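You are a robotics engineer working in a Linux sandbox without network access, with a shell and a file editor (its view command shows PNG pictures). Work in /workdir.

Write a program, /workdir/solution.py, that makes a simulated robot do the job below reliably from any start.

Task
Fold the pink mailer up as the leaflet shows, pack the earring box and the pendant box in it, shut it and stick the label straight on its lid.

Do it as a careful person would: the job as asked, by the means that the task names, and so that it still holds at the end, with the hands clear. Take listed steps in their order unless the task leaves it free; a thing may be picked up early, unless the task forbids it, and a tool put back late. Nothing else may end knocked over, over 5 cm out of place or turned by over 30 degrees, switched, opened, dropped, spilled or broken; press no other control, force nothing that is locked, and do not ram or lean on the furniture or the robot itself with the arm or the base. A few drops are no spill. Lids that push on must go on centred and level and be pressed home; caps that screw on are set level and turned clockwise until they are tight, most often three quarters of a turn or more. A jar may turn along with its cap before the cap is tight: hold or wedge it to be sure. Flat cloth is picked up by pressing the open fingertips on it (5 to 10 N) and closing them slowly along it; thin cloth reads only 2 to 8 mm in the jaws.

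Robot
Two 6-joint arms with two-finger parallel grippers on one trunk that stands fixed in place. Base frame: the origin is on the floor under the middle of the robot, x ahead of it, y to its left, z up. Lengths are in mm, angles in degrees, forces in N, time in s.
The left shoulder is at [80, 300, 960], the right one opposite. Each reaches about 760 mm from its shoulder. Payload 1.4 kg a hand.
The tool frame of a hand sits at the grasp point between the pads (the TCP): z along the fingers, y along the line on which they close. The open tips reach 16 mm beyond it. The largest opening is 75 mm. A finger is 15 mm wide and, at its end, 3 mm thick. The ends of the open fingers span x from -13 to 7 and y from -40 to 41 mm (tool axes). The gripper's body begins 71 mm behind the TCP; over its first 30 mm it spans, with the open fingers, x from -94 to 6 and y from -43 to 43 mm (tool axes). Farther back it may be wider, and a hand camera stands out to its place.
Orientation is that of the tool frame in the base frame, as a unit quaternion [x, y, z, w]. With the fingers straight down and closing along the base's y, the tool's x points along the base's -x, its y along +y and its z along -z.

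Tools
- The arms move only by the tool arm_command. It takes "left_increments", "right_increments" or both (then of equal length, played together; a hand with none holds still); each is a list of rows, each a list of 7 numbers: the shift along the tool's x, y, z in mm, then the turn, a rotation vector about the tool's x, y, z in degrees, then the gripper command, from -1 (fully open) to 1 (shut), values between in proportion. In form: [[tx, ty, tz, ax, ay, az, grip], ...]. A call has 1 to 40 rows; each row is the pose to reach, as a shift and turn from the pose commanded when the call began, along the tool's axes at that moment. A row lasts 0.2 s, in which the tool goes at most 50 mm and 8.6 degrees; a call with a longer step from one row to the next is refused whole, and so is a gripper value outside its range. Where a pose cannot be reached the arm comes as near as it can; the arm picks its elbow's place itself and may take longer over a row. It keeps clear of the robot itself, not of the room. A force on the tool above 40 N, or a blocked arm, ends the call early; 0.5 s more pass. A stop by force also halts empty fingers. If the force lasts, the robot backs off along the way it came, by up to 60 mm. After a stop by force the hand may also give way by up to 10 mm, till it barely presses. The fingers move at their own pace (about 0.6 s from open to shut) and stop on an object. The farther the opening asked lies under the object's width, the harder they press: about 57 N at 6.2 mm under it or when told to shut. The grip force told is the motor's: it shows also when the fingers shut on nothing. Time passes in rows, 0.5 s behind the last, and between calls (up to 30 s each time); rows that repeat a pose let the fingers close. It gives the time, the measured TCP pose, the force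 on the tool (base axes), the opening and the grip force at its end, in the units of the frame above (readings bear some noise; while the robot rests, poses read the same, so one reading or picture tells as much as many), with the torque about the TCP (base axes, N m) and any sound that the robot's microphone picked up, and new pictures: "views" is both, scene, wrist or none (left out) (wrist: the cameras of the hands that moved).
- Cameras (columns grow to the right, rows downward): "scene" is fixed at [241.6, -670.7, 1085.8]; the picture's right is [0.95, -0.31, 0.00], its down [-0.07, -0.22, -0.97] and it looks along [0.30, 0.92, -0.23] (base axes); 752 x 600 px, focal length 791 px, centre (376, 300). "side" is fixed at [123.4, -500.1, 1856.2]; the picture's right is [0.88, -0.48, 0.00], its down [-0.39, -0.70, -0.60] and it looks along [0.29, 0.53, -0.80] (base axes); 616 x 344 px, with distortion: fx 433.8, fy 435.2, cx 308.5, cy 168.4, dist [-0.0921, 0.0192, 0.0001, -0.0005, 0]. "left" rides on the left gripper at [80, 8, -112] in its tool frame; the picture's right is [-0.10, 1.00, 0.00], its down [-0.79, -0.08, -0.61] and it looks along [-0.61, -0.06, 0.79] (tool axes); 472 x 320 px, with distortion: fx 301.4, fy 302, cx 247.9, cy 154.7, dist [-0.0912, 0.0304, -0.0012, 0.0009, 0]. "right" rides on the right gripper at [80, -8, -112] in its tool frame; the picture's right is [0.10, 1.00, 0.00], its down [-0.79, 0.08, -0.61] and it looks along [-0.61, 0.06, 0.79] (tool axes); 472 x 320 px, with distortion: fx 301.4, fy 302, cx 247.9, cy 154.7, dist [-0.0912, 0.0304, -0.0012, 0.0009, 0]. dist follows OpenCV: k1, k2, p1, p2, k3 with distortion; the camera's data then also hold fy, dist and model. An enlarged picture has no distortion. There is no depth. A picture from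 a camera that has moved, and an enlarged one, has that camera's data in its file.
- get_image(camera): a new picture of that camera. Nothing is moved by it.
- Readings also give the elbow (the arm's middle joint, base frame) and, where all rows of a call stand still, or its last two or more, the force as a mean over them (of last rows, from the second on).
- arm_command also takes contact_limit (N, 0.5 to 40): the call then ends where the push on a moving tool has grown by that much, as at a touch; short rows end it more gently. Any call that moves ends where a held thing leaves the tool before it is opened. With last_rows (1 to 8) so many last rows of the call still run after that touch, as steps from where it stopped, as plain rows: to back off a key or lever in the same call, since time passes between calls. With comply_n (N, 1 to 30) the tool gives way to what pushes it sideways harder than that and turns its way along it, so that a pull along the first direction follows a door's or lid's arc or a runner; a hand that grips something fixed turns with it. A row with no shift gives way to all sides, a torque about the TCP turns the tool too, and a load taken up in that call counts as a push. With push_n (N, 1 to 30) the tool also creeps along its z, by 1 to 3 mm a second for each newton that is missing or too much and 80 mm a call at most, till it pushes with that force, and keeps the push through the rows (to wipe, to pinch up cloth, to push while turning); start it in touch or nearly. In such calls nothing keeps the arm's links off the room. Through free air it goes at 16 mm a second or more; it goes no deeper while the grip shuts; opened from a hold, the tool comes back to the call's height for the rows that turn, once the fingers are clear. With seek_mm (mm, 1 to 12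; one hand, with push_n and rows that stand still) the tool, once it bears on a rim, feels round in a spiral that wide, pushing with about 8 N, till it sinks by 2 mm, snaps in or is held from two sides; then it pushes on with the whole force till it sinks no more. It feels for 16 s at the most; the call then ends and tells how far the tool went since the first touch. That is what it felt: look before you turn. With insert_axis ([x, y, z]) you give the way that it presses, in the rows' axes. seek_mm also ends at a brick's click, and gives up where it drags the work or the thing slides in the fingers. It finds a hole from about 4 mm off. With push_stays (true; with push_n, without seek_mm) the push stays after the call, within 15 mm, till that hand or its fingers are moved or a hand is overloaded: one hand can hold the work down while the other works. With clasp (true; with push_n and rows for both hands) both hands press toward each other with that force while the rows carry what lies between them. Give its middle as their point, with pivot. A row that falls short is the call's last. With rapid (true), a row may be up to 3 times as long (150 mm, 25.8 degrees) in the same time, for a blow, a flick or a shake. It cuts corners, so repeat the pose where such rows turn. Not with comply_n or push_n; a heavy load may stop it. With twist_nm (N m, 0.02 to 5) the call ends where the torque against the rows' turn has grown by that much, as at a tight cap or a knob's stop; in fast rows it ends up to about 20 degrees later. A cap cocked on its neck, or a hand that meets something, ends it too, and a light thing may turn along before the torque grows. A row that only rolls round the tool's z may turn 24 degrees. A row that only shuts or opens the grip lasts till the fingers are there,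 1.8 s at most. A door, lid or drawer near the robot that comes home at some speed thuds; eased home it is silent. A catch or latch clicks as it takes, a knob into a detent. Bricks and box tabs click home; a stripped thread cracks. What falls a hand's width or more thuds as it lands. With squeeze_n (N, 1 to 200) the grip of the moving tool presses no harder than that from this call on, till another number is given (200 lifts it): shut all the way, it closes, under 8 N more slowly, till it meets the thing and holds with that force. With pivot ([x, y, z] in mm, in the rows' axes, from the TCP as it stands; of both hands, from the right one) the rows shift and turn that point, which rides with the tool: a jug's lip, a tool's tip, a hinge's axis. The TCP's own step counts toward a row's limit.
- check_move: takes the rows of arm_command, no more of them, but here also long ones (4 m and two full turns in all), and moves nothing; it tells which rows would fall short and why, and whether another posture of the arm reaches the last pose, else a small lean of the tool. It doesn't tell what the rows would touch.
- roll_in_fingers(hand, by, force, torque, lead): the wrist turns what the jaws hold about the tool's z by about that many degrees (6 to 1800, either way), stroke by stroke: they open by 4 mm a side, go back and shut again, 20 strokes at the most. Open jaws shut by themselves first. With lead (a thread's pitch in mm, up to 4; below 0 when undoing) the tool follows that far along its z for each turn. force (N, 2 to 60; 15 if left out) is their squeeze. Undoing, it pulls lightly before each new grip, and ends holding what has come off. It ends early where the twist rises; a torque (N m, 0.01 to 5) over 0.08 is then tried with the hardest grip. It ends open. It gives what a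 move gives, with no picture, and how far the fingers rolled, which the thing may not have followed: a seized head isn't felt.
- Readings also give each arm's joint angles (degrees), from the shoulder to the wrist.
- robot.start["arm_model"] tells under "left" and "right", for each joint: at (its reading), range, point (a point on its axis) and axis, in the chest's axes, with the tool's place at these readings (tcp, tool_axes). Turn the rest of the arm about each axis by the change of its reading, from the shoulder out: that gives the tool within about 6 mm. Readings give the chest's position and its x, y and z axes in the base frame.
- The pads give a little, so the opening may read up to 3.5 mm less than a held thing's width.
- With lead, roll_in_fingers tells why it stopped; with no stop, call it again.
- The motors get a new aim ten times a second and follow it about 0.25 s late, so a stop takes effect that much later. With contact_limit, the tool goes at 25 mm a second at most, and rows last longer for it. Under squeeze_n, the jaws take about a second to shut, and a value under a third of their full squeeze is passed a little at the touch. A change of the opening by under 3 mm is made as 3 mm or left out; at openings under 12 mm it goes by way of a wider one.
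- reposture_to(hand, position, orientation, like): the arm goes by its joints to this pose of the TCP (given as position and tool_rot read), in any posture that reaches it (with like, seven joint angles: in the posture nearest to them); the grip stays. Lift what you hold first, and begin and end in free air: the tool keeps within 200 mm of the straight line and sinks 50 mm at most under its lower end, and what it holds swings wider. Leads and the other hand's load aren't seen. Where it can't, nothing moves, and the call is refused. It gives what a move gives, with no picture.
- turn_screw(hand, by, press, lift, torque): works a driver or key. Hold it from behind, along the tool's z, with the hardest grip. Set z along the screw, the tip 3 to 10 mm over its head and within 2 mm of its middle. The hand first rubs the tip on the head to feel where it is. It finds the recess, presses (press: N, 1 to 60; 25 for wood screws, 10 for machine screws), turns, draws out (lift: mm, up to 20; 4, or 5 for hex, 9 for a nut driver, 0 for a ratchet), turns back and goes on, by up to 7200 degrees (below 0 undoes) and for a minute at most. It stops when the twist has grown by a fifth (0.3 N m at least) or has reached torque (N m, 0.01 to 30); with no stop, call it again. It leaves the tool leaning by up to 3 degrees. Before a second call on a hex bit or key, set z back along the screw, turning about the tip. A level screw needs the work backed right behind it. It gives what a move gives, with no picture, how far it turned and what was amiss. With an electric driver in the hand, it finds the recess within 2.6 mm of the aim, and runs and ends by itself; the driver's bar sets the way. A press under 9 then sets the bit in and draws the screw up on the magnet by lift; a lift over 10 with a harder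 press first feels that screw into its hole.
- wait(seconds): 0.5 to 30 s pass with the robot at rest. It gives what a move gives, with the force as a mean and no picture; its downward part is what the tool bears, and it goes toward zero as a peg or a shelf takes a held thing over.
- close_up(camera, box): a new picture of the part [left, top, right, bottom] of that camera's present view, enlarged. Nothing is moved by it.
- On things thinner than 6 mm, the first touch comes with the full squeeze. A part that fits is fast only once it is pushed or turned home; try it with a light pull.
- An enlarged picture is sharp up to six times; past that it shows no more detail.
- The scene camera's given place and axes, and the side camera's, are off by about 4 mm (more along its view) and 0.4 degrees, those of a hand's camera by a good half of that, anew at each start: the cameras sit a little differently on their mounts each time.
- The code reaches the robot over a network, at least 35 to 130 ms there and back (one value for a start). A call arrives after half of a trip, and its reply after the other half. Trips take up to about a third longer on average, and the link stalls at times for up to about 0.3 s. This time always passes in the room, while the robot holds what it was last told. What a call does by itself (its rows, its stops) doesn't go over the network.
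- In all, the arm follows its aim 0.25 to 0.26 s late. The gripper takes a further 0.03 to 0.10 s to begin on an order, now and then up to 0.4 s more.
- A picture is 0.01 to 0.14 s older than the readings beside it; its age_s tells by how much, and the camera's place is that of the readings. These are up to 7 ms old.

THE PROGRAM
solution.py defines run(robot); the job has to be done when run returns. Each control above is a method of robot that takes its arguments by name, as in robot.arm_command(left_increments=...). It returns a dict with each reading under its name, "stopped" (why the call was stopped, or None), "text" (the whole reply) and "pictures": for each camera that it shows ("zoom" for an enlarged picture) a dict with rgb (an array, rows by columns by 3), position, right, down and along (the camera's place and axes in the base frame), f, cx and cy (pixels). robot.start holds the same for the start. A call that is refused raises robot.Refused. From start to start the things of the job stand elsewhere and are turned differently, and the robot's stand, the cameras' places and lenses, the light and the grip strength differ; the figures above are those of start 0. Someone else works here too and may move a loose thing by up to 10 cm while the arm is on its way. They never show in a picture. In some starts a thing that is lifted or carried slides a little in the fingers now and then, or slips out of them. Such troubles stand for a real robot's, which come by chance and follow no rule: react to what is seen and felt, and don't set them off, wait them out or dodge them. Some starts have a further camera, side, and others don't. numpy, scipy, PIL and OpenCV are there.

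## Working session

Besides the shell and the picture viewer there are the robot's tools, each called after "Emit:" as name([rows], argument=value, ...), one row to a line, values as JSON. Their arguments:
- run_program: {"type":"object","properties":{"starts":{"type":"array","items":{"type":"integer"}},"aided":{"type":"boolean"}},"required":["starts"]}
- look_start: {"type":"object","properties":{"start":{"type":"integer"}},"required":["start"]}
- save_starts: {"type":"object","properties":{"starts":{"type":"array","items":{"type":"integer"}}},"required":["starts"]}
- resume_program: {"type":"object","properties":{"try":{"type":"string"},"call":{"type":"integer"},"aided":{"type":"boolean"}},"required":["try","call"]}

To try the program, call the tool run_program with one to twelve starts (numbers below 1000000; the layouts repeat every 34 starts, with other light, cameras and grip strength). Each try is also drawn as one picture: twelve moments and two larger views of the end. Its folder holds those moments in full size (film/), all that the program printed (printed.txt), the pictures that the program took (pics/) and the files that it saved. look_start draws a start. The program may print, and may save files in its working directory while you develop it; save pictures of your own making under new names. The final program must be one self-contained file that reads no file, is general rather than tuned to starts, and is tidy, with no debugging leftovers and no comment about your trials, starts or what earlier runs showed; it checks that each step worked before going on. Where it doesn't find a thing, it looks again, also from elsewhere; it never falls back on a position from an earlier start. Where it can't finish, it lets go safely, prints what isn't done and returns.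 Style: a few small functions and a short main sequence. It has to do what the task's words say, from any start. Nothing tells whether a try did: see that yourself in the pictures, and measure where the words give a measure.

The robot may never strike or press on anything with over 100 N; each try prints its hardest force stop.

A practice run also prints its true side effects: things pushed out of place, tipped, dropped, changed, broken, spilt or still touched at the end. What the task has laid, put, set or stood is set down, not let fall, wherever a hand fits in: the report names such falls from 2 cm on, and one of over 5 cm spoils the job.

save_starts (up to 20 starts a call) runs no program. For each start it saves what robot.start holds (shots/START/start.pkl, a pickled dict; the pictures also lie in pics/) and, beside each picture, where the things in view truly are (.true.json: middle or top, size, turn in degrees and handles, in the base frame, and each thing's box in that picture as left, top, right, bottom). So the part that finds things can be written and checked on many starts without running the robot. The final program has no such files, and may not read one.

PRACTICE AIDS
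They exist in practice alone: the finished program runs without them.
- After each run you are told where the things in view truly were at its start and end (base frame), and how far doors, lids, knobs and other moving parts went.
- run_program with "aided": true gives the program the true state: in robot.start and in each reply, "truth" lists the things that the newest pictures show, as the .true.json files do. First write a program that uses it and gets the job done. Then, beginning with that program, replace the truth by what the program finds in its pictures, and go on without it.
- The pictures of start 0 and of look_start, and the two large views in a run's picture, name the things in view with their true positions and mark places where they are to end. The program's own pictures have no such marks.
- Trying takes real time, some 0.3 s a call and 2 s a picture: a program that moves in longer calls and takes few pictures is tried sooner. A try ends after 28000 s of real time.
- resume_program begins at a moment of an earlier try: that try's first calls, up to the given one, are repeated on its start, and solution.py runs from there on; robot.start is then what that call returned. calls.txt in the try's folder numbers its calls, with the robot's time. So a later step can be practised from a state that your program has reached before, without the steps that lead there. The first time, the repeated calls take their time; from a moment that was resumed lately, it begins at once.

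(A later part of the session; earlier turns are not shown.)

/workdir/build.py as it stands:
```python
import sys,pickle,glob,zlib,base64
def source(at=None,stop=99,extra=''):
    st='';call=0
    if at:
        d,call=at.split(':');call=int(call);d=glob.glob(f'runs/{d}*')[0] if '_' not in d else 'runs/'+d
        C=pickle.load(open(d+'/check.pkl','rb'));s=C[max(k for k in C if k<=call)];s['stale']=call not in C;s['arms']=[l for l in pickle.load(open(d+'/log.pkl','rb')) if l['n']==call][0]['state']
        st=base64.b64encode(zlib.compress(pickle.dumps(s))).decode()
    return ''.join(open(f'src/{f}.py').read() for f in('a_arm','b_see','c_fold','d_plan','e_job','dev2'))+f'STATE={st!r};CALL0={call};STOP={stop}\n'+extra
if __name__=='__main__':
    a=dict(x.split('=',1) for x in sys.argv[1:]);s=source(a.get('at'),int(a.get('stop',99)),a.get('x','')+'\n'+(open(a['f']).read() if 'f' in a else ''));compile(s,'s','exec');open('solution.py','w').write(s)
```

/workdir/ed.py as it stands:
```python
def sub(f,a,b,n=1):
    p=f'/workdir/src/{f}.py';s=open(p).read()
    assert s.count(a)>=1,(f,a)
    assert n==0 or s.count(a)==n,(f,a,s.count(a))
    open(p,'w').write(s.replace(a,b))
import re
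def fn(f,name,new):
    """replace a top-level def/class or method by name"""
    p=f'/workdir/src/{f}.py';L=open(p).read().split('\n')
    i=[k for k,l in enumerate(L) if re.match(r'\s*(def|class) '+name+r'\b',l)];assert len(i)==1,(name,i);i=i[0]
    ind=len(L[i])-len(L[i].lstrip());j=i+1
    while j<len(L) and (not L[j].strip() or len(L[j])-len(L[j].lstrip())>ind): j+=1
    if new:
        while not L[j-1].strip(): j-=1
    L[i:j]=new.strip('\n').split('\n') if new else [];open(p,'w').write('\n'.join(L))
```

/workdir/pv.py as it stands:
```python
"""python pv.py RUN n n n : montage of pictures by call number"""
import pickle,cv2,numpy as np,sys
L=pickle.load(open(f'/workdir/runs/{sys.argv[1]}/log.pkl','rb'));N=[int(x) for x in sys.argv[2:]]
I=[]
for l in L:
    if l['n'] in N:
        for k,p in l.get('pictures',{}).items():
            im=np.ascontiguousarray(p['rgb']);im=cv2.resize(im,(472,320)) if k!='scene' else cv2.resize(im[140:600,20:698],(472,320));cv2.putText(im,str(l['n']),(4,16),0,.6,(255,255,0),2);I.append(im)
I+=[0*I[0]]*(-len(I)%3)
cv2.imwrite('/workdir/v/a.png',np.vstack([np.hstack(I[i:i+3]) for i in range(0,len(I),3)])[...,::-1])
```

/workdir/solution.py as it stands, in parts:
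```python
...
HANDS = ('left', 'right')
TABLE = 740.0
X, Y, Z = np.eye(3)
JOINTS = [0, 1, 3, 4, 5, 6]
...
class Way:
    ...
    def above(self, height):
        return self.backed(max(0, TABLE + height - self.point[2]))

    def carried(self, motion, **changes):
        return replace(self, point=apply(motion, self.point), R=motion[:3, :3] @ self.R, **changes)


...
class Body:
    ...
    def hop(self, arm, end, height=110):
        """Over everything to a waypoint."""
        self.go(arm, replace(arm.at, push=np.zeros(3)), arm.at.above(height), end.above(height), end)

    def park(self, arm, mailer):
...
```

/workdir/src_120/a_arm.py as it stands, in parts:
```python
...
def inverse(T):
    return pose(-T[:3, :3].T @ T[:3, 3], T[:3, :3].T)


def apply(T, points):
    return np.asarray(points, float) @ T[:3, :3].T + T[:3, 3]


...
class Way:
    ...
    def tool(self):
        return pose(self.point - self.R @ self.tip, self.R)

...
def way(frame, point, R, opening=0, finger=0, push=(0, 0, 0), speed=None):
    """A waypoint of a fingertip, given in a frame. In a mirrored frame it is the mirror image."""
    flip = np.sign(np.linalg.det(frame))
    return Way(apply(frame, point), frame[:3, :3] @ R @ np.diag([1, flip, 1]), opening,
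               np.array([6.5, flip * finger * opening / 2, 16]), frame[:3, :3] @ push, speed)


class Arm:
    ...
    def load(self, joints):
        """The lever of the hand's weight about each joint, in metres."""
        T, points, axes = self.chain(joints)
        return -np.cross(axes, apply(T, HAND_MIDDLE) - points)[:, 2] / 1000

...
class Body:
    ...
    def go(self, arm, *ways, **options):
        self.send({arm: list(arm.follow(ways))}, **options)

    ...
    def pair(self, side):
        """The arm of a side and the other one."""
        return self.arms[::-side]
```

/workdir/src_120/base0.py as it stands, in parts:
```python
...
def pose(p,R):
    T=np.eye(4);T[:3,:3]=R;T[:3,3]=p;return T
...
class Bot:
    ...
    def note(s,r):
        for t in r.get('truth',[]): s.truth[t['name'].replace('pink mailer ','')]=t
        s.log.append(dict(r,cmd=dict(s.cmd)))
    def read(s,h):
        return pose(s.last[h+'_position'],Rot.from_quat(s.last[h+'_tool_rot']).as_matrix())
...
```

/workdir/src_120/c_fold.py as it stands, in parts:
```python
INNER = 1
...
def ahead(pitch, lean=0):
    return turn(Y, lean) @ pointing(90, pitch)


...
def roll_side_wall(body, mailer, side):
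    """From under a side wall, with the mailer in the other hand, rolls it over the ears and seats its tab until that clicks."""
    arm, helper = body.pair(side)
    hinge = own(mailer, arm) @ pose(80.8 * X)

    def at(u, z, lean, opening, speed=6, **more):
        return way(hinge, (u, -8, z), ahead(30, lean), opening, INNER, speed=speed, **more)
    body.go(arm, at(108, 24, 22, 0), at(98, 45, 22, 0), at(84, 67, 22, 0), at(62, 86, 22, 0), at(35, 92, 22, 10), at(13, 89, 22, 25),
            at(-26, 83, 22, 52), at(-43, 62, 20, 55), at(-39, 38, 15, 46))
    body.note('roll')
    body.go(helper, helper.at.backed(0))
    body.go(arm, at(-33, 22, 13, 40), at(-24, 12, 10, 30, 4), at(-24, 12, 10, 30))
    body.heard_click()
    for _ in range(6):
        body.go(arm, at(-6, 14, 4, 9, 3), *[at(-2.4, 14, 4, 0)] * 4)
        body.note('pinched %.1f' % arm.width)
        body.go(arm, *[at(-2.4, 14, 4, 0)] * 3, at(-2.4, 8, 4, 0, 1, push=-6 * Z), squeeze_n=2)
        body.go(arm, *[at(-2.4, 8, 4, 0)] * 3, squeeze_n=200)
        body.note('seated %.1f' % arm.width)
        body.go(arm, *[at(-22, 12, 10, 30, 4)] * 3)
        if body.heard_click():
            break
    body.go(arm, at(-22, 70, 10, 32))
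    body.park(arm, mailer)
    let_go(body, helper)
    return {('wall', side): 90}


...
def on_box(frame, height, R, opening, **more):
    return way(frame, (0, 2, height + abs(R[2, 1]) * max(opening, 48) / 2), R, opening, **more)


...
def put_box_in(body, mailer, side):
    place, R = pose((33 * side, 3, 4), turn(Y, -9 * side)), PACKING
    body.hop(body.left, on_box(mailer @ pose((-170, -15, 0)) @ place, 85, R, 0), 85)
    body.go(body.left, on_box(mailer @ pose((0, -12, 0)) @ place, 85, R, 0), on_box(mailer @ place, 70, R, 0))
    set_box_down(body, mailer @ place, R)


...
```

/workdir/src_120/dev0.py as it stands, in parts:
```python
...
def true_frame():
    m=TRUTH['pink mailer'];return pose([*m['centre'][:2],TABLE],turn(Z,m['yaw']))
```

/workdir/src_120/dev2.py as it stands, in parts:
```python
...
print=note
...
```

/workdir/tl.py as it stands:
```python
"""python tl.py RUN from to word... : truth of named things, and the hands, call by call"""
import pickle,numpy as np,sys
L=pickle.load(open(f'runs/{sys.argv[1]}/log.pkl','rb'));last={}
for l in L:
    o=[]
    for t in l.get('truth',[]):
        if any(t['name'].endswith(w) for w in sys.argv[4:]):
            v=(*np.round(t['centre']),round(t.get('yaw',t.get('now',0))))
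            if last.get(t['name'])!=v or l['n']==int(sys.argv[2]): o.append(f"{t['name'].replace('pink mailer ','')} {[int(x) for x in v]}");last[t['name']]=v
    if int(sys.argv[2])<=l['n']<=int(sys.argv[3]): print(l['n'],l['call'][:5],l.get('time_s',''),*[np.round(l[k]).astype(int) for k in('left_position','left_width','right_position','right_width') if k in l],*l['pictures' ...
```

```bash
cd /workdir && python tl.py 120_start256 198 216 "back wall" "right back ear" "right front ear" "right wall top" "right inner wall" "front wall" mailer| cut -c1-260; grep -h " roll  " runs/120*/notes.txt runs/117*/notes.txt | cut -c1-80 | head -50; ls shots | head -3; ls shots/* | head -12
```

```text
198 arm_c 485.0 [412  86 788] 1 [420 -69 787] 32 pink mailer [367, 4, 741, -87] right back ear [424, -71, 776, 90] right front ear [343, -76, 768, 90] back wall [437, 8, 762, 47] right wall top [375, -137, 742, 0]
199 arm_c 487.2 [412  86 788] 1 [397 -73 852] 32
200 arm_c 491.6 [412  86 788] 1 [ 306 -240  904] 0 front wall [316, 1, 770, 90] right back ear [425, -71, 776, 90]
201 arm_c 494.7 [376  78 778] 1 [ 306 -240  905] 0 pink mailer [359, 4, 744, -91] back wall [409, 3, 777, 90] front wall [307, 5, 770, 90] right back ear [385, -75, 774, 90] right front ear [328, -74, 770, 90]
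202 arm_c 495.7 [387  80 784] 1 [ 306 -240  904] 0 pink mailer [367, 4, 747, -91] back wall [418, 4, 780, 83] front wall [313, 5, 770, 90] right back ear [395, -74, 780, 90] right front ear [335, -74, 772, 90]
203 arm_c 500.3 [384  82 781] 1 [ 370 -225  761] 0 pink mailer [364, 5, 744, -89] right inner wall [365, -167, 745, 0] back wall [416, 6, 776, 84] right wall top [365, -136, 745, 0] front wall [311, 5, 770, 90]
204 arm_c 501.4 [378  94 774] 1 [ 371 -225  761] 0 pink mailer [365, 10, 749, -85] right inner wall [380, -160, 768, 0] back wall [417, 18, 778, 87] right wall top [377, -130, 765, 0] front wall [314, 9, 778, 90]
205 arm_c 503.2 [378  94 774] 1 [ 369 -194  761] 0 pink mailer [365, 10, 750, -85] right inner wall [380, -160, 769, 0] right wall top [377, -130, 766, 0] back wall [417, 18, 779, 87]
206 arm_c 504.5 [380  86 775] 1 [ 370 -195  760] 0 pink mailer [367, 8, 741, -86] right inner wall [381, -162, 755, 3] right wall top [379, -132, 748, 4] back wall [420, 12, 770, 87] front wall [317, 4, 770, 90]
207 get_i  right
208 get_i  scene
209 arm_c 515.0 [380  86 775] 1 [365 -57 798] 46 pink mailer [367, 8, 742, -86] right inner wall [372, -47, 793, 59] right wall top [374, -75, 801, 55] right front ear [345, -72, 769, 90] right back ear [404, -60, 769, 110] front wall [317, 5, 771, 90] back wa
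210 arm_c 516.2 [382  86 776] 1 [366 -57 797] 46 pink mailer [368, 8, 742, -86] right inner wall [372, -47, 793, 62] right wall top [374, -75, 801, 53] right back ear [404, -60, 769, 109]
211 arm_c 518.2 [383  87 778] 1 [365 -67 766] 30 pink mailer [371, 10, 742, -85] right front ear [350, -71, 768, 89] right inner wall [377, -60, 775, 109] right wall top [378, -70, 800, 54] right back ear [408, -66, 769, 89] back wall [423, 14, 771, 88] front 
212 arm_c 519.0 [383  86 778] 1 [365 -67 766] 30 pink mailer [371, 8, 742, -85] right front ear [350, -73, 768, 89] right inner wall [377, -61, 775, 108] right wall top [378, -72, 801, 54] right back ear [408, -68, 769, 89] front wall [320, 3, 771, 90] back wa
213 arm_c 521.2 [382  78 779] 1 [359 -79 770] 6 pink mailer [368, -1, 744, -86] right front ear [344, -82, 770, 90] right inner wall [373, -78, 774, 114] right wall top [373, -81, 801, 66] right back ear [403, -78, 771, 90] back wall [420, 2, 773, 87] front wa
214 arm_c 524.4 [381  79 778] 1 [359 -79 764] 7 pink mailer [367, -1, 742, -86] right front ear [345, -82, 768, 90] right inner wall [373, -78, 773, 114] right wall top [374, -80, 800, 66] right back ear [403, -77, 769, 90] back wall [420, 3, 772, 88] front wa
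215 arm_c 526.0 [381  79 778] 1 [360 -78 764] 6 pink mailer [368, -1, 743, -86] right inner wall [373, -78, 773, 113] right wall top [374, -80, 800, 67] right back ear [404, -78, 769, 90] back wall [420, 2, 772, 88]
216 arm_c 527.8 [382  80 778] 1 [362 -71 766] 30 pink mailer [368, 0, 743, -86] right front ear [345, -81, 768, 89] right inner wall [373, -67, 777, 101] right wall top [374, -81, 801, 55] right back ear [404, -77, 770, 90] front wall [317, -4, 771, 90] back w
231 roll  rO89 rT100 rI14
257 roll  lO89 lT100 lI16
274 roll  rO89 rT100 rI12
300 roll  lO89 lT100 lI14
209 roll  rBE110 rO85 rT55 rI59
218 roll  rO87 rT88 rI29
240 roll  lO89 lT100 lI15
218 roll  lO90 lT100 lI15
240 roll  rO89 rT100 rI14
214 roll  rO89 rT100 rI15
236 roll  lO88 lT100 lI14
228 roll  rO88 rT100 rI14
254 roll  lO90 lT101 lI15
204 roll  rO89 rT100 rI14
242 roll  lO88 lT100 lI13
281 roll  rO88 rT100 rI15
311 roll  lO89 lT101 lI14
190 roll  rO90 rT102 rI11
212 roll  lBE91 lO89 lT100 lI13
216 roll  rO88 rT92 rI24
238 roll  lO89 lT100 lI13
191 roll  lO88 lT100 lI15
213 roll  rO89 rT100 rI12
206 roll  lO89 lT99 lI13
228 roll  rO88 rT98 rI14
190 roll  lO89 lT100 lI13
212 roll  rBE90 rO89 rT100 rI18
168 roll  lO89 lT100 lI14
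198 roll  rO88 rT100 rI14
233 roll  lO89 lT100 lI13
271 roll  rO90 rT101 rI15
225 roll  rO88 rT100 rI15
247 roll  lO88 lT95 lI21
193 roll  lO89 lT100 lI14
215 roll  rO89 rT100 rI12
222 roll  lO89 lT100 lI15
244 roll  rO89 rT101 rI14
182 roll  lO88 lT100 lI13
204 roll  rO88 rT98 rI15
217 roll  rO90 rT101 rI12
239 roll  lO89 lT100 lI14
216 roll  rO89 rT100 rI15
238 roll  lO89 lT100 lI14
0
1
10
shots/0:
pics
start.pkl

shots/1:
pics
start.pkl

shots/10:
pics
start.pkl
```

```bash
cd /workdir && for d in runs/117* runs/120*; do echo -n "${d#runs/} "; grep -A1 "upright True" $d/notes.txt | grep -B1 " roll " | cut -d' ' -f2- | tr '\n' ' ' | cut -c1-80; grep -c "sunk back" $d/notes.txt; done | paste - - ; python - <<'EOF'
import pickle,glob,numpy as np,json
seen={}
f=glob.glob('shots/0/pics/*.true.json')[0];T=json.load(open(f));print(type(T), (T[0] if isinstance(T,list) else list(T))) 
EOF
```

```text
117_start245 upright True 85.1 85.5   roll  lO89 lT99 lI13 	0
117_start246 0	117_start247 0
117_start248 upright True 49.4 49.5   stand the back wall up and roll a side wall: the back w	1
117_start249 upright True 77.7 76.8   stand the back wall up and roll a side wall: the back w	1
117_start250 upright True 77.0 76.7   stand the back wall up and roll a side wall: the back w	1
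117_start251 upright True 87.0 86.3   roll  lO89 lT100 lI14 	0
117_start252 upright True 86.4 86.3   roll  lO89 lT100 lI15 	0
117_start253 0	117_start254 upright True 75.2 75.7   stand the back wall up and roll a side wall: the back w
1	117_start255 upright True 50.4 50.2   stand the back wall up and roll a side wall: the back w
1	117_start266 upright True 44.3 56.7   stand the back wall up and roll a side wall: the back w
1	120_start249 upright True 58.1 57.4   stand the back wall up and roll a side wall: the back w
1	120_start254 upright True 50.1 50.1   stand the back wall up and roll a side wall: the back w
1	120_start256 upright True 76.4 76.1   stand the back wall up and roll a side wall: the back w
1	120_start257 upright True 50.0 50.0   stand the back wall up and roll a side wall: the back w
1	120_start258 upright True 56.5 55.5   stand the back wall up and roll a side wall: the back w
1	120_start259 upright True 49.8 49.8   stand the back wall up and roll a side wall: the back w
1	120_start260 upright True 55.6 55.3   stand the back wall up and roll a side wall: the back w
1	120_start261 upright True 87.9 86.5   roll  rO89 rT100 rI14 
0	120_start262 upright True 48.8 49.3   stand the back wall up and roll a side wall: the back w
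1	120_start263 upright True 86.8 86.3   roll  rO90 rT102 rI11 
0	120_start264 upright True 50.4 49.9   stand the back wall up and roll a side wall: the back w
1	120_start265 upright True 85.7 86.3   roll  lO88 lT100 lI15 
0	
<class 'dict'> ['time_s', 'things']
```

```bash
cd /workdir && python - <<'EOF'
import pickle,glob,numpy as np,json,re
for d in sorted(glob.glob('runs/117*')+glob.glob('runs/120*')+glob.glob('runs/112*')+glob.glob('runs/113*')):
    t=open(d+'/notes.txt').read().split('\n');n=[int(l.split()[0]) for l in t if ' roll  ' in l]
    if not n: continue
    L=pickle.load(open(d+'/log.pkl','rb'));T={};o=[]
    u=max(int(l.split()[0]) for l in t if ' under ' in l and int(l.split()[0])<n[0])
    for l in L:
        for x in l.get('truth',[]): T[x['name'].replace('pink mailer ','')]=x
        if l['n'] in(u,n[0]): o.append('B%.1f z%.0f'%(T['back wall']['now'],T['pink mailer']['centre'][2]))
    print(d[5:8],d[-3:],'S'*any('sunk' in l for l in t),*o,[l for l in t if ' roll  ' in l][0][9:],end=' | ')
seen={}
for f in glob.glob('shots/*/pics/*.true.json'):
    s=int(f.split('/')[1])%34
    for t in json.load(open(f))['things']:
        if 'leaflet' in t['name'] and 'size' in t:
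            c=np.array(t['centre'][:2]);a=np.radians(t['yaw']);R=np.array([[np.cos(a),-np.sin(a)],[np.sin(a),np.cos(a)]])
            P=c+np.array([[1,-1],[-1,-1]])*np.array(t['size'][:2])/2@R.T
            seen[s,t['name'][:6]]=P.round().astype(int).tolist()
for k,v in sorted(seen.items(),key=lambda kv:min(kv[1][0][0],kv[1][1][0]))[:14]: print(k,v)
EOF
```

```text
112 212  B85.6 z741 B85.7 z741  lO88 lT94 lI22 | 112 213  B86.8 z741 B86.8 z741  lO89 lT100 lI14 | 112 214  B86.6 z741 B86.6 z741  lO88 lT100 lI13 | 112 215  B86.7 z741 B86.7 z741  lO89 lT100 lI16 | 112 216  B86.5 z741 B86.5 z741  lO87 lT90 lI24 | 112 217  B86.1 z741 B86.1 z741  lO89 lT91 lI26 | 112 218  B86.5 z741 B86.5 z741  lO89 lT100 lI13 | 112 219  B86.5 z741 B86.6 z741  lO89 lT100 lI16 | 112 220  B86.2 z741 B86.2 z741  lO89 lT100 lI18 | 112 221  B86.5 z741 B86.4 z741  lO89 lT100 lI13 | 112 222  B86.1 z741 B86.3 z741  lO90 lT100 lI14 | 112 223  B86.5 z741 B86.5 z741  lO87 lT89 lI27 | 113 204  B86.5 z741 B86.5 z741  lO86 lT87 lI29 | 113 207  B86.5 z741 B86.5 z741  lO89 lT100 lI15 | 113 224  B47.4 z741 B47.3 z741   | 113 225  B86.7 z741 B86.7 z741  lO90 lT102 lI12 | 113 226  B86.3 z741 B86.5 z741  lO89 lT100 lI13 | 113 227  B86.6 z741 B86.6 z741  lO89 lT100 lI14 | 113 228  B85.8 z741 B85.8 z741  lO90 lT102 lI12 | 113 229  B85.9 z741 B86.0 z741  rO90 rT100 rI12 | 113 230  B86.0 z741 B86.0 z741  lO89 lT100 lI12 | 113 231  B87.3 z741 B87.3 z741  lO86 lT83 lI37 | 113 233  B86.7 z742 B86.8 z741  lO85 lT81 lI37 | 117 245  B85.5 z741 B85.5 z741  lO89 lT99 lI13 | 117 246  B86.4 z741 B86.4 z741  lO89 lT100 lI13 | 117 247  B87.2 z741 B87.2 z741  lO89 lT100 lI14 | 117 248 S B86.1 z741 B86.2 z741  lO89 lT100 lI13 | 117 250 S B86.9 z741 B86.9 z741  rO88 rT100 rI15 | 117 251  B86.3 z741 B86.4 z741  lO89 lT100 lI14 | 117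 252  B86.3 z741 B86.3 z741  lO89 lT100 lI15 | 117 253  B86.2 z741 B86.3 z741  lO88 lT100 lI13 | 117 255 S B86.8 z741 B86.8 z741  rO90 rT101 rI12 | 117 266 S B87.4 z741 B87.4 z741  rO89 rT100 rI15 | 120 249 S B86.6 z741 B86.6 z741  rO89 rT100 rI14 | 120 254 S B87.0 z741 B87.1 z741  rO89 rT100 rI12 | 120 256 S B86.8 z741 B87.8 z742  rBE110 rO85 rT55 rI59 | 120 257 S B86.0 z741 B86.0 z741  rO87 rT88 rI29 | 120 258 S B85.8 z741 B85.8 z741  lO90 lT100 lI15 | 120 259 S B87.0 z741 B87.0 z741  rO89 rT100 rI15 | 120 260 S B86.9 z741 B86.9 z741  rO88 rT100 rI14 | 120 261  B86.5 z741 B86.5 z741  rO89 rT100 rI14 | 120 262 S B86.6 z741 B86.7 z741  rO88 rT100 rI15 | 120 263  B86.3 z741 B86.1 z741  rO90 rT102 rI11 | 120 264 S B86.5 z741 B86.5 z741  rO88 rT92 rI24 | 120 265  B86.3 z741 B86.3 z741  lO88 lT100 lI15 | 
```

```bash
cd /workdir && cat > x3.py <<'EOF'
def trial(job):
    body=job.body;arm,helper=body.pair(1)
    hinge=arm.at.tool@np.linalg.inv(way(np.eye(4),(111,-8,8),ahead(30,22)).tool)
    def at(u, z, lean, opening, speed=6, **more):
        return way(hinge, (u, -8, z), ahead(30, lean), opening, INNER, speed=speed, **more)
    note(f'{apply(inverse(hinge),true_frame()[:3,3])}')
    body.go(arm, at(108, 24, 22, 0), at(98, 45, 22, 0), at(84, 67, 22, 0), at(62, 86, 22, 0), at(35, 92, 22, 10))
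    for w in WAYS:
        body.go(arm,at(*w));body.note(w,hinge,arm)
        body.robot.close_up(camera='scene',box=[150,200,450,440])
EOF
cp x3.py x3b.py; echo "WAYS=[(13,89,22,25),(-7,86,22,38),(-26,83,22,52),(-35,72,21,53),(-43,62,20,55),(-41,50,17,50),(-39,38,15,46)]" >> x3.py; python build.py at=120_start256:208 f=x3.py
```

```text
(no output)
```

Emit:
resume_program(try="120_start256", call=208, aided=true)

```text
start 256: the program ran to its end; ended at 520 s after 15 calls; force stops 0; side effects: mailer left back ear is still touched; mailer right inner is still touched; picture: runs/121_start256/film.png
truly, at the start (base frame, mm): pink mailer middle [473.0, 115.0, 741.0], turned -93.0 degrees; earring box middle [376.0, 347.0, 749.0], turned -171.0 degrees; pink mailer inside top [477.0, 115.0, 742.0], turned -93.0 degrees; pendant box middle [635.0, 308.0, 749.0], turned -42.0 degrees; label middle [506.0, -230.0, 802.0], turned -72.0 degrees; pink mailer right front ear middle [389.0, 19.0, 741.0], turned to -0.0 degrees (shut 90.0, open 0.0); pink mailer front wall middle [393.0, 119.0, 741.0], turned to 0.0 degrees (shut 90.0, open 0.0); pink mailer right wall top middle [465.0, -26.0, 741.0], turned to -0.0 degrees (shut 90.0, open 0.0); pink mailer right inner wall middle [464.0, -56.0, 741.0], turned to -0.0 degrees (shut 90.0, open 0.0); pink mailer right outer wall middle [467.0, 5.0, 741.0], turned to -0.0 degrees (shut 90.0, open 0.0); pink mailer left front ear middle [400.0, 220.0, 741.0], turned to -0.0 degrees (shut 90.0, open 0.0); pink mailer left wall top middle [480.0, 256.0, 741.0], turned to -0.0 degrees (shut 90.0, open 0.0); pink mailer left outer wall middle [478.0, 225.0, 741.0], turned to -0.0 degrees (shut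 90.0, open 0.0); pink mailer left inner wall middle [482.0, 287.0, 741.0], turned to -0.0 degrees (shut 90.0, open 0.0); daisy clay bead middle [435.0, 420.0, 748.0], turned -90.0 degrees; pink mailer right back ear middle [546.0, 11.0, 741.0], turned to 0.0 degrees (shut 90.0, open 0.0)
truly, at the end (base frame, mm): pink mailer middle [367.0, 8.0, 741.0], turned -86.0 degrees; earring box middle [376.0, 347.0, 749.0], turned -171.0 degrees; pink mailer inside top [371.0, 8.0, 742.0], turned -86.0 degrees; pendant box middle [621.0, 359.0, 749.0], turned -70.0 degrees; label middle [506.0, -230.0, 802.0], turned -72.0 degrees; pink mailer left back ear middle [392.0, 88.0, 769.0], turned to 90.4 degrees (shut 90.0, open 0.0); pink mailer right wall top middle [373.0, -72.0, 799.0], turned to 98.2 degrees (shut 90.0, open 0.0); pink mailer right inner wall middle [371.0, -44.0, 788.0], turned to 16.1 degrees (shut 90.0, open 0.0); pink mailer right outer wall middle [373.0, -74.0, 770.0], turned to 88.3 degrees (shut 90.0, open 0.0); pink mailer right front ear middle [345.0, -73.0, 768.0], turned to 89.4 degrees (shut 90.0, open 0.0); pink mailer right back ear middle [403.0, -68.0, 769.0], turned to 89.9 degrees (shut 90.0, open 0.0); pink mailer left front ear middle [333.0, 83.0, 768.0], turned to 90.9 degrees (shut 90.0, open 0.0); pink mailer left outer wall middle [359.0, 118.0, 741.0], turned to 0.7 degrees (shut 90.0, open 0.0); pink mailer left wall top middle [357.0, 149.0, 742.0], turned to -0.1 degrees (shut 90.0, open 0.0); pink mailer front wall middle [317.0, 4.0, 770.0], turned to 90.2 degrees (shut 90.0, open 0.0); pink mailer left lid wing middle [417.0, 106.0, 850.0], turned to 1.1 degrees (shut 90.0, open 0.0)
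truly, parts that move: pink mailer right front ear turns from 90 (shut) to 0 (open) degrees: -0 at the start, -76 to 172.1 on the way, 89.4 at the end; pink mailer front wall turns from 90 (shut) to 0 (open) degrees: 0 at the start, 0 to 163.1 on the way, 90.2 at the end; pink mailer right wall top turns from 90 (shut) to 0 (open) degrees: -0 at the start, -0 to 98.2 on the way, 98.2 at the end; pink mailer right inner wall turns from 90 (shut) to 0 (open) degrees: -0 at the start, -0 to 16.2 on the way, 16.1 at the end; pink mailer right outer wall turns from 90 (shut) to 0 (open) degrees: -0 at the start, -0.6 to 90.4 on the way, 88.3 at the end; pink mailer left front ear turns from 90 (shut) to 0 (open) degrees: -0 at the start, -76 to 172.1 on the way, 90.9 at the end; pink mailer left wall top turns from 90 (shut) to 0 (open) degrees: -0 at the start, -0.1 to 14.1 on the way, -0.1 at the end; pink mailer left outer wall turns from 90 (shut) to 0 (open) degrees: -0 at the start, -0.2 to 8.1 on the way, 0.7 at the end
222 (-39, 38, 15, 46) [-45.3  -2.6  45.4] rT98
```

```bash
cd /workdir && cat runs/121*/notes.txt | cut -c1-200; python pv.py 121_start256 211 213 215 217 219 221
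```

```text
208 go  F90 B87 lFE91 lBE90 rO7 rT4 rI3
208 [-85.9    2.55   0.  ]  M370,10,-86
210 (13, 89, 22, 25) [14.8 -5.1 90.3] rFE90 rO63 rT31 rI12
212 (-7, 86, 22, 38) [-4.3 -5.6 86. ] rBE90 rO81 rT25 rI9
214 (-26, 83, 22, 52) [-23.4  -5.7  83.9] rO90 rT31 rI12
216 (-35, 72, 21, 53) [-31.8  -5.8  73.6] rT52 rI15
218 (-43, 62, 20, 55) [-42.4  -4.5  65.4] rT71
220 (-41, 50, 17, 50) [-43.7  -3.2  54.7] rT88
222 (-39, 38, 15, 46) [-45.3  -2.6  45.4] rT98
```

View /workdir/v/a.png

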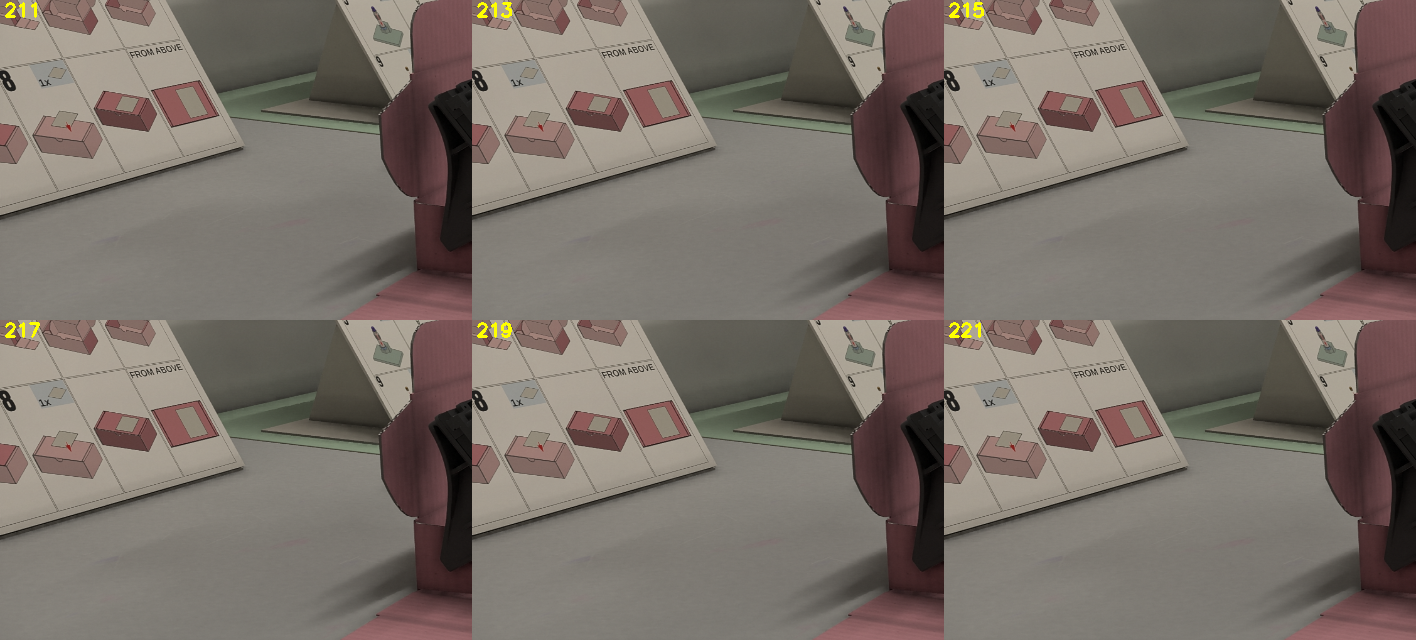

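```bash
cd /workdir && cat > x3b.py <<'EOF'
def trial(job):
    body=job.body;arm,helper=body.pair(1)
    hinge=arm.at.tool@np.linalg.inv(way(np.eye(4),(111,-8,8),ahead(30,22)).tool)
    def at(u, z, lean, opening, speed=6, **more):
        return way(hinge, (u, -8, z), ahead(30, lean), opening, INNER, speed=speed, **more)
    for ws in WAYS:
        body.go(arm,*[at(*w) for w in ws]);body.note(ws[-1],hinge,arm)
EOF
cp x3b.py x3.py; echo "WAYS=[[(108,24,22,0),(98,45,22,0),(84,67,22,0),(62,86,22,0),(35,92,22,10),(13,89,22,25),(-26,83,22,52),(-43,62,20,55),(-39,38,15,46)]]" >> x3.py; python build.py at=120_start256:208 f=x3.py; python - <<'EOF'
import pickle
L=pickle.load(open('runs/120_start256/log.pkl','rb'))
for l in L:
    if l['n'] in (206,209,210): print(l['n'],{k:len(v) for k,v in l['kw'].items()},l['right_joint angles'],l['right_wrist_force'],l['left_wrist_force'],l.get('heard'),l['text'][:200].replace('\n','|'))
EOF
```

```text
206 {'left_increments': 3} [10.1, 22.1, 0.0, 145.7, -21.4, 76.2, 12.8] [0.5, -0.1, 2.2] [-0.9, 3.2, 5.1] None time_s: 504.5|left_position: [380.0, 85.9, 774.9]|left_tool_rot: [-0.02, 0.902, 0.031, 0.431]|left_wrist_force: [-0.9, 3.2, 5.1]|left_torque: [-0.41, -0.12, -0.02]|left_width: 1.2|left_grip_force: 50.
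209 {'right_increments': 38} [37.3, 21.1, 0.0, 131.1, -7.2, 95.2, 31.9] [-2.9, -2.6, 5.3] [-0.6, 3.7, 4.6] None time_s: 515.0|left_position: [380.2, 85.8, 774.9]|left_tool_rot: [-0.022, 0.901, 0.033, 0.432]|left_wrist_force: [-0.6, 3.7, 4.6]|left_torque: [-0.3, -0.35, 0.02]|left_width: 1.2|left_grip_force: 50.9
210 {'left_increments': 3} [37.3, 21.3, 0.0, 131.1, -7.3, 95.2, 31.9] [-3.0, -3.1, 6.2] [-0.5, 1.4, 0.4] None time_s: 516.2|left_position: [381.6, 85.5, 775.8]|left_tool_rot: [-0.023, 0.9, 0.034, 0.435]|left_wrist_force: [-0.5, 1.4, 0.4]|left_torque: [-0.16, -0.17, 0.02]|left_width: 1.2|left_grip_force: 51.1|
```

Emit:
resume_program(try="120_start256", call=208, aided=true)

```text
start 256: the program ran to its end; ended at 514 s after 1 calls; force stops 0; side effects: mailer left back ear is still touched; mailer right side is still touched; mailer right inner is still touched; picture: runs/122_start256/film.png
truly, at the start (base frame, mm): pink mailer middle [473.0, 115.0, 741.0], turned -93.0 degrees; earring box middle [376.0, 347.0, 749.0], turned -171.0 degrees; pink mailer inside top [477.0, 115.0, 742.0], turned -93.0 degrees; pendant box middle [635.0, 308.0, 749.0], turned -42.0 degrees; label middle [506.0, -230.0, 802.0], turned -72.0 degrees; pink mailer right front ear middle [389.0, 19.0, 741.0], turned to -0.0 degrees (shut 90.0, open 0.0); pink mailer front wall middle [393.0, 119.0, 741.0], turned to 0.0 degrees (shut 90.0, open 0.0); pink mailer right wall top middle [465.0, -26.0, 741.0], turned to -0.0 degrees (shut 90.0, open 0.0); pink mailer right inner wall middle [464.0, -56.0, 741.0], turned to -0.0 degrees (shut 90.0, open 0.0); pink mailer right outer wall middle [467.0, 5.0, 741.0], turned to -0.0 degrees (shut 90.0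, open 0.0); pink mailer left front ear middle [400.0, 220.0, 741.0], turned to -0.0 degrees (shut 90.0, open 0.0); pink mailer left wall top middle [480.0, 256.0, 741.0], turned to -0.0 degrees (shut 90.0, open 0.0); pink mailer left outer wall middle [478.0, 225.0, 741.0], turned to -0.0 degrees (shut 90.0, open 0.0); pink mailer left inner wall middle [482.0, 287.0, 741.0], turned to -0.0 degrees (shut 90.0, open 0.0); daisy clay bead middle [435.0, 420.0, 748.0], turned -90.0 degrees; pink mailer right back ear middle [546.0, 11.0, 741.0], turned to 0.0 degrees (shut 90.0, open 0.0)
truly, at the end (base frame, mm): pink mailer middle [367.0, 7.0, 741.0], turned -86.0 degrees; earring box middle [376.0, 347.0, 749.0], turned -171.0 degrees; pendant box middle [621.0, 359.0, 749.0], turned -70.0 degrees; label middle [506.0, -230.0, 802.0], turned -72.0 degrees; pink mailer left back ear middle [391.0, 87.0, 769.0], turned to 90.2 degrees (shut 90.0, open 0.0); pink mailer right inner wall middle [371.0, -50.0, 790.0], turned to 52.7 degrees (shut 90.0, open 0.0); pink mailer right wall top middle [374.0, -78.0, 800.0], turned to 67.1 degrees (shut 90.0, open 0.0); pink mailer right outer wall middle [373.0, -77.0, 770.0], turned to 83.2 degrees (shut 90.0, open 0.0); pink mailer right front ear middle [344.0, -73.0, 768.0], turned to 89.6 degrees (shut 90.0, open 0.0); pink mailer right back ear middle [403.0, -69.0, 769.0], turned to 90.5 degrees (shut 90.0, open 0.0); pink mailer left front ear middle [333.0, 83.0, 768.0], turned to 90.9 degrees (shut 90.0, open 0.0); pink mailer left outer wall middle [359.0, 117.0, 741.0], turned to 0.6 degrees (shut 90.0, open 0.0); pink mailer left wall top middle [357.0, 148.0, 742.0], turned to -0.1 degrees (shut 90.0, open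 0.0); pink mailer front wall middle [316.0, 3.0, 770.0], turned to 90.3 degrees (shut 90.0, open 0.0); pink mailer left lid wing middle [417.0, 105.0, 850.0], turned to 1.1 degrees (shut 90.0, open 0.0); pink mailer back wall middle [420.0, 11.0, 770.0], turned to 86.9 degrees (shut 90.0, open 0.0)
truly, parts that move: pink mailer right front ear turns from 90 (shut) to 0 (open) degrees: -0 at the start, -0 to 89.6 on the way, 89.6 at the end; pink mailer front wall turns from 90 (shut) to 0 (open) degrees: 0 at the start, 0 to 90.3 on the way, 90.3 at the end; pink mailer right wall top turns from 90 (shut) to 0 (open) degrees: -0 at the start, -0 to 67.2 on the way, 67.1 at the end; pink mailer right inner wall turns from 90 (shut) to 0 (open) degrees: -0 at the start, -0 to 52.7 on the way, 52.7 at the end; pink mailer right outer wall turns from 90 (shut) to 0 (open) degrees: -0 at the start, -0 to 83.2 on the way, 83.2 at the end; pink mailer left front ear turns from 90 (shut) to 0 (open) degrees: -0 at the start, -0 to 91 on the way, 90.9 at the end; pink mailer left wall top turns from 90 (shut) to 0 (open) degrees: -0 at the start, -0.1 to -0 on the way, -0.1 at the end; pink mailer left outer wall turns from 90 (shut) to 0 (open) degrees: -0 at the start, -0 to 0.8 on the way, 0.6 at the end
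209 (-39, 38, 15, 46) [-43.2  -2.9  45.2] rFE90 rBE90 rO83 rT67 rI52 M370,9,-86
```

```bash
cd /workdir && cp x3b.py x3.py; echo "WAYS=[[(108,24,22,0),(98,45,22,0),(84,67,22,0),(62,86,22,0),(35,92,22,10),(13,89,22,25),(-26,83,22,52)],[(-43,62,20,55)],[(-39,38,15,46)]]" >> x3.py; python build.py at=120_start256:208 f=x3.py
```

```text
(no output)
```

Emit:
resume_program(try="120_start256", call=208, aided=true)

```text
start 256: the program ran to its end; ended at 515 s after 3 calls; force stops 0; side effects: mailer left back ear is still touched; mailer right side is still touched; mailer right inner is still touched; picture: runs/123_start256/film.png
truly, at the start (base frame, mm): pink mailer middle [473.0, 115.0, 741.0], turned -93.0 degrees; earring box middle [376.0, 347.0, 749.0], turned -171.0 degrees; pink mailer inside top [477.0, 115.0, 742.0], turned -93.0 degrees; pendant box middle [635.0, 308.0, 749.0], turned -42.0 degrees; label middle [506.0, -230.0, 802.0], turned -72.0 degrees; pink mailer right front ear middle [389.0, 19.0, 741.0], turned to -0.0 degrees (shut 90.0, open 0.0); pink mailer front wall middle [393.0, 119.0, 741.0], turned to 0.0 degrees (shut 90.0, open 0.0); pink mailer right wall top middle [465.0, -26.0, 741.0], turned to -0.0 degrees (shut 90.0, open 0.0); pink mailer right inner wall middle [464.0, -56.0, 741.0], turned to -0.0 degrees (shut 90.0, open 0.0); pink mailer right outer wall middle [467.0, 5.0, 741.0], turned to -0.0 degrees (shut 90.0, open 0.0); pink mailer left front ear middle [400.0, 220.0, 741.0], turned to -0.0 degrees (shut 90.0, open 0.0); pink mailer left wall top middle [480.0, 256.0, 741.0], turned to -0.0 degrees (shut 90.0, open 0.0); pink mailer left outer wall middle [478.0, 225.0, 741.0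], turned to -0.0 degrees (shut 90.0, open 0.0); pink mailer left inner wall middle [482.0, 287.0, 741.0], turned to -0.0 degrees (shut 90.0, open 0.0); daisy clay bead middle [435.0, 420.0, 748.0], turned -90.0 degrees; pink mailer right back ear middle [546.0, 11.0, 741.0], turned to 0.0 degrees (shut 90.0, open 0.0)
truly, at the end (base frame, mm): pink mailer middle [367.0, 7.0, 741.0], turned -86.0 degrees; earring box middle [376.0, 347.0, 749.0], turned -171.0 degrees; pendant box middle [621.0, 359.0, 749.0], turned -70.0 degrees; label middle [506.0, -230.0, 802.0], turned -72.0 degrees; pink mailer left back ear middle [391.0, 87.0, 769.0], turned to 90.2 degrees (shut 90.0, open 0.0); pink mailer right inner wall middle [371.0, -50.0, 790.0], turned to 50.0 degrees (shut 90.0, open 0.0); pink mailer right wall top middle [374.0, -78.0, 800.0], turned to 69.2 degrees (shut 90.0, open 0.0); pink mailer right outer wall middle [373.0, -77.0, 770.0], turned to 83.4 degrees (shut 90.0, open 0.0); pink mailer right front ear middle [344.0, -74.0, 768.0], turned to 89.6 degrees (shut 90.0, open 0.0); pink mailer right back ear middle [403.0, -69.0, 769.0], turned to 91.1 degrees (shut 90.0, open 0.0); pink mailer left front ear middle [333.0, 83.0, 768.0], turned to 90.9 degrees (shut 90.0, open 0.0); pink mailer left outer wall middle [359.0, 117.0, 741.0], turned to 0.6 degrees (shut 90.0, open 0.0); pink mailer left wall top middle [357.0, 148.0, 742.0], turned to -0.1 degrees (shut 90.0, open 0.0); pink mailer left lid wing middle [417.0, 105.0, 850.0], turned to 1.1 degrees (shut 90.0, open 0.0); pink mailer front wall middle [316.0, 3.0, 770.0], turned to 90.3 degrees (shut 90.0, open 0.0); pink mailer back wall middle [420.0, 11.0, 770.0], turned to 86.9 degrees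 (shut 90.0, open 0.0)
truly, parts that move: pink mailer right front ear turns from 90 (shut) to 0 (open) degrees: -0 at the start, -0 to 89.6 on the way, 89.6 at the end; pink mailer front wall turns from 90 (shut) to 0 (open) degrees: 0 at the start, 0 to 90.3 on the way, 90.3 at the end; pink mailer right wall top turns from 90 (shut) to 0 (open) degrees: -0 at the start, -0 to 80.8 on the way, 69.2 at the end; pink mailer right inner wall turns from 90 (shut) to 0 (open) degrees: -0 at the start, -0 to 50 on the way, 50 at the end; pink mailer right outer wall turns from 90 (shut) to 0 (open) degrees: -0 at the start, -0 to 83.4 on the way, 83.4 at the end; pink mailer left front ear turns from 90 (shut) to 0 (open) degrees: -0 at the start, -0 to 91 on the way, 90.9 at the end; pink mailer left wall top turns from 90 (shut) to 0 (open) degrees: -0 at the start, -0.1 to -0 on the way, -0.1 at the end; pink mailer left outer wall turns from 90 (shut) to 0 (open) degrees: -0 at the start, -0 to 0.8 on the way, 0.6 at the end
211 (-39, 38, 15, 46) [-44.2  -2.1  45.7] rO83 rT69 rI50
```

```bash
cd /workdir && cat runs/123*/notes.txt; cp x3b.py x3.py; echo "WAYS=[[(108,24,22,0),(98,45,22,0),(84,67,22,0),(62,86,22,0),(35,92,22,10),(13,89,22,25),(-26,83,22,52),(-44,66,22,48),(-40,38,15,44)]]" >> x3.py; python build.py at=120_start256:208 f=x3.py
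```

```text
208 go  F90 B87 lFE91 lBE90 rO7 rT4 rI3
209 (-26, 83, 22, 52) [-24.9  -6.1  84.6] rFE90 rBE90 rO66 rT66 rI18 M370,9,-86
210 (-43, 62, 20, 55) [-44.1  -5.9  64.8] rO77 rT81
211 (-39, 38, 15, 46) [-44.2  -2.1  45.7] rO83 rT69 rI50
```

Emit:
resume_program(try="120_start256", call=208, aided=true)

```text
start 256: the program ran to its end; ended at 514 s after 1 calls; force stops 0; side effects: mailer left back ear is still touched; mailer right inner is still touched; picture: runs/124_start256/film.png
truly, at the start (base frame, mm): pink mailer middle [473.0, 115.0, 741.0], turned -93.0 degrees; earring box middle [376.0, 347.0, 749.0], turned -171.0 degrees; pink mailer inside top [477.0, 115.0, 742.0], turned -93.0 degrees; pendant box middle [635.0, 308.0, 749.0], turned -42.0 degrees; label middle [506.0, -230.0, 802.0], turned -72.0 degrees; pink mailer right front ear middle [389.0, 19.0, 741.0], turned to -0.0 degrees (shut 90.0, open 0.0); pink mailer front wall middle [393.0, 119.0, 741.0], turned to 0.0 degrees (shut 90.0, open 0.0); pink mailer right wall top middle [465.0, -26.0, 741.0], turned to -0.0 degrees (shut 90.0, open 0.0); pink mailer right inner wall middle [464.0, -56.0, 741.0], turned to -0.0 degrees (shut 90.0, open 0.0); pink mailer right outer wall middle [467.0, 5.0, 741.0], turned to -0.0 degrees (shut 90.0, open 0.0); pink mailer left front ear middle [400.0, 220.0, 741.0], turned to -0.0 degrees (shut 90.0, open 0.0); pink mailer left wall top middle [480.0, 256.0, 741.0], turned to -0.0 degrees (shut 90.0, open 0.0); pink mailer left outer wall middle [478.0, 225.0, 741.0], turned to -0.0 degrees (shut 90.0, open 0.0); pink mailer left inner wall middle [482.0, 287.0, 741.0], turned to -0.0 degrees (shut 90.0,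 open 0.0); daisy clay bead middle [435.0, 420.0, 748.0], turned -90.0 degrees; pink mailer right back ear middle [546.0, 11.0, 741.0], turned to 0.0 degrees (shut 90.0, open 0.0)
truly, at the end (base frame, mm): pink mailer middle [367.0, 8.0, 741.0], turned -86.0 degrees; earring box middle [376.0, 347.0, 749.0], turned -171.0 degrees; pendant box middle [621.0, 359.0, 749.0], turned -70.0 degrees; label middle [506.0, -230.0, 802.0], turned -72.0 degrees; pink mailer left back ear middle [392.0, 88.0, 769.0], turned to 90.4 degrees (shut 90.0, open 0.0); pink mailer right wall top middle [373.0, -72.0, 799.0], turned to 100.1 degrees (shut 90.0, open 0.0); pink mailer right inner wall middle [371.0, -44.0, 787.0], turned to 14.9 degrees (shut 90.0, open 0.0); pink mailer right outer wall middle [373.0, -73.0, 770.0], turned to 88.5 degrees (shut 90.0, open 0.0); pink mailer right front ear middle [344.0, -73.0, 768.0], turned to 89.4 degrees (shut 90.0, open 0.0); pink mailer left front ear middle [333.0, 84.0, 768.0], turned to 90.9 degrees (shut 90.0, open 0.0); pink mailer right back ear middle [403.0, -68.0, 769.0], turned to 89.7 degrees (shut 90.0, open 0.0); pink mailer left outer wall middle [359.0, 118.0, 741.0], turned to 0.8 degrees (shut 90.0, open 0.0); pink mailer left wall top middle [357.0, 149.0, 742.0], turned to -0.1 degrees (shut 90.0, open 0.0); pink mailer front wall middle [316.0, 4.0, 770.0], turned to 90.3 degrees (shut 90.0, open 0.0); pink mailer left lid wing middle [417.0, 106.0, 850.0], turned to 1.1 degrees (shut 90.0, open 0.0); pink mailer back wall middle [420.0, 12.0, 770.0], turned to 86.9 degrees (shut 90.0, open 0.0)
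truly, parts that move: pink mailer right front ear turns from 90 (shut) to 0 (open) degrees: -0 at the start, -0 to 89.4 on the way, 89.4 at the end; pink mailer front wall turns from 90 (shut) to 0 (open) degrees: 0 at the start, 0 to 90.3 on the way, 90.3 at the end; pink mailer right wall top turns from 90 (shut) to 0 (open) degrees: -0 at the start, -0 to 100.1 on the way, 100.1 at the end; pink mailer right inner wall turns from 90 (shut) to 0 (open) degrees: -0 at the start, -0 to 14.9 on the way, 14.9 at the end; pink mailer right outer wall turns from 90 (shut) to 0 (open) degrees: -0 at the start, -0 to 88.5 on the way, 88.5 at the end; pink mailer left front ear turns from 90 (shut) to 0 (open) degrees: -0 at the start, -0 to 91 on the way, 90.9 at the end; pink mailer left wall top turns from 90 (shut) to 0 (open) degrees: -0 at the start, -0.1 to -0 on the way, -0.1 at the end; pink mailer left outer wall turns from 90 (shut) to 0 (open) degrees: -0 at the start, -0 to 0.8 on the way, 0.8 at the end
209 (-40, 38, 15, 44) [-45.3  -4.6  44.1] rFE89 rBE90 rO88 rT100 rI15 M370,10,-86
```

```bash
cd /workdir && python - <<'EOF'
from ed import *
sub('c_fold', "at(-26, 83, 22, 52), at(-43, 62, 20, 55), at(-39, 38, 15, 46))", "at(-26, 83, 22, 52, 4), at(-44, 66, 22, 48), at(-40, 38, 15, 44))")
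sub('c_fold', "on_box(mailer @ pose((-170, -15, 0)) @ place, 85, R, 0), 85)", "on_box(mailer @ pose((-200, -12, 4)), 85, R, 0), 85)")
import pickle,glob,numpy as np
seen={};far={}
for d in sorted(glob.glob('runs/117*')+glob.glob('runs/120*')+glob.glob('runs/112*')+glob.glob('runs/113*')):
    s=int(d.split('start')[1])%34
    for l in pickle.load(open(d+'/log.pkl','rb')):
        for h in('left','right'):
            if h+'_position' in l: far[s,h]=max(far.get((s,h),[0]),np.round(l[h+'_position']).astype(int).tolist())
        for t in l.get('truth',[]):
            if 'leaflet' in t['name'] and 'size' in t:
                c=np.array(t['centre'][:2]);a=np.radians(t['yaw']);R=np.array([[np.cos(a),-np.sin(a)],[np.sin(a),np.cos(a)]])
                P=c+np.array([[1,-1],[-1,-1]])*np.array(t['size'][:2])/2@R.T
                seen.setdefault((s,t['name'][:6]),P.round().astype(int).tolist())
for k,v in sorted(seen.items(),key=lambda kv:min(kv[1][0][0],kv[1][1][0]))[:24]: print(k,v,far[k[0],'left'],far[k[0],'right'])
EOF
```

```text
(11, 'pen le') [[578, 370], [578, 790]] [611, 286, 844] [456, 44, 899]
(24, 'pen le') [[578, 270], [578, 690]] [646, 200, 822] [549, 11, 770]
(19, 'pen le') [[628, 220], [628, 640]] [580, 385, 838] [532, -378, 889]
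(28, 'pen le') [[628, 220], [628, 640]] [622, 62, 799] [482, -228, 792]
(17, 'pen le') [[678, 220], [678, 640]] [650, 118, 812] [532, -375, 885]
```

```bash
cd /workdir && python - <<'EOF'
from ed import *
sub('a_arm', '''        """Over everything to a waypoint."""
        self.go(arm, replace(arm.at, push=np.zeros(3)), arm.at.above(height), end.above(height), end)
''', '''        """To a waypoint, over all that is low and in front of what may stand at the back of the table."""
        up, over = arm.at.above(height), end.above(height)
        lane = [far.carried(pose((LANE - far.point[0]) * X)) for far in (up, over) if far.point[0] > LANE]
        self.go(arm, replace(arm.at, push=np.zeros(3)), up, *lane, over, end)
''')
sub('a_arm', "TABLE = 740.0\n", "TABLE, LANE = 740.0, 540.0\n")
EOF
cat final.py; python final.py; wc solution.py; grep -n "note\|TRUTH\|compare\|WHY" solution.py
```

```text
import re
HEAD='"""Folds the pink mailer, packs the earring box and the pendant box in it, shuts it and sticks the label on its lid."""\n'
TITLES=dict(b_see='Seeing',c_fold='Handling',d_plan='Planning',e_job='The job')
s=HEAD
for f in('a_arm','b_see','c_fold','d_plan','e_job'):
    t=''.join(l for l in open(f'src/{f}.py') if not re.match(r'\s*((body\.)?note\(|compare\(|WHY\.|unreachable\(|note = wait)',l)).strip('\n')+'\n'
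    s+=(f'\n\n# ---- {TITLES[f]} ----\n\n' if f in TITLES else '')+t
assert not re.search(r'\b(note\(|WHY|truth|TRUTH|compare)',s)
compile(s,'s','exec');open('solution.py','w').write(s);print(len(s.split('\n')),'lines')
1529 lines
 1528  9015 74594 solution.py
1031:    """Stands in for the body, and notes where an action takes each hand and which waypoints fall together."""
1043:                self.meetings.append([len(noted) - 1 for noted in self.ways.values()])
```

```bash
cd /workdir && python build.py x="TRIES=6"
```

```text
(no output)
```

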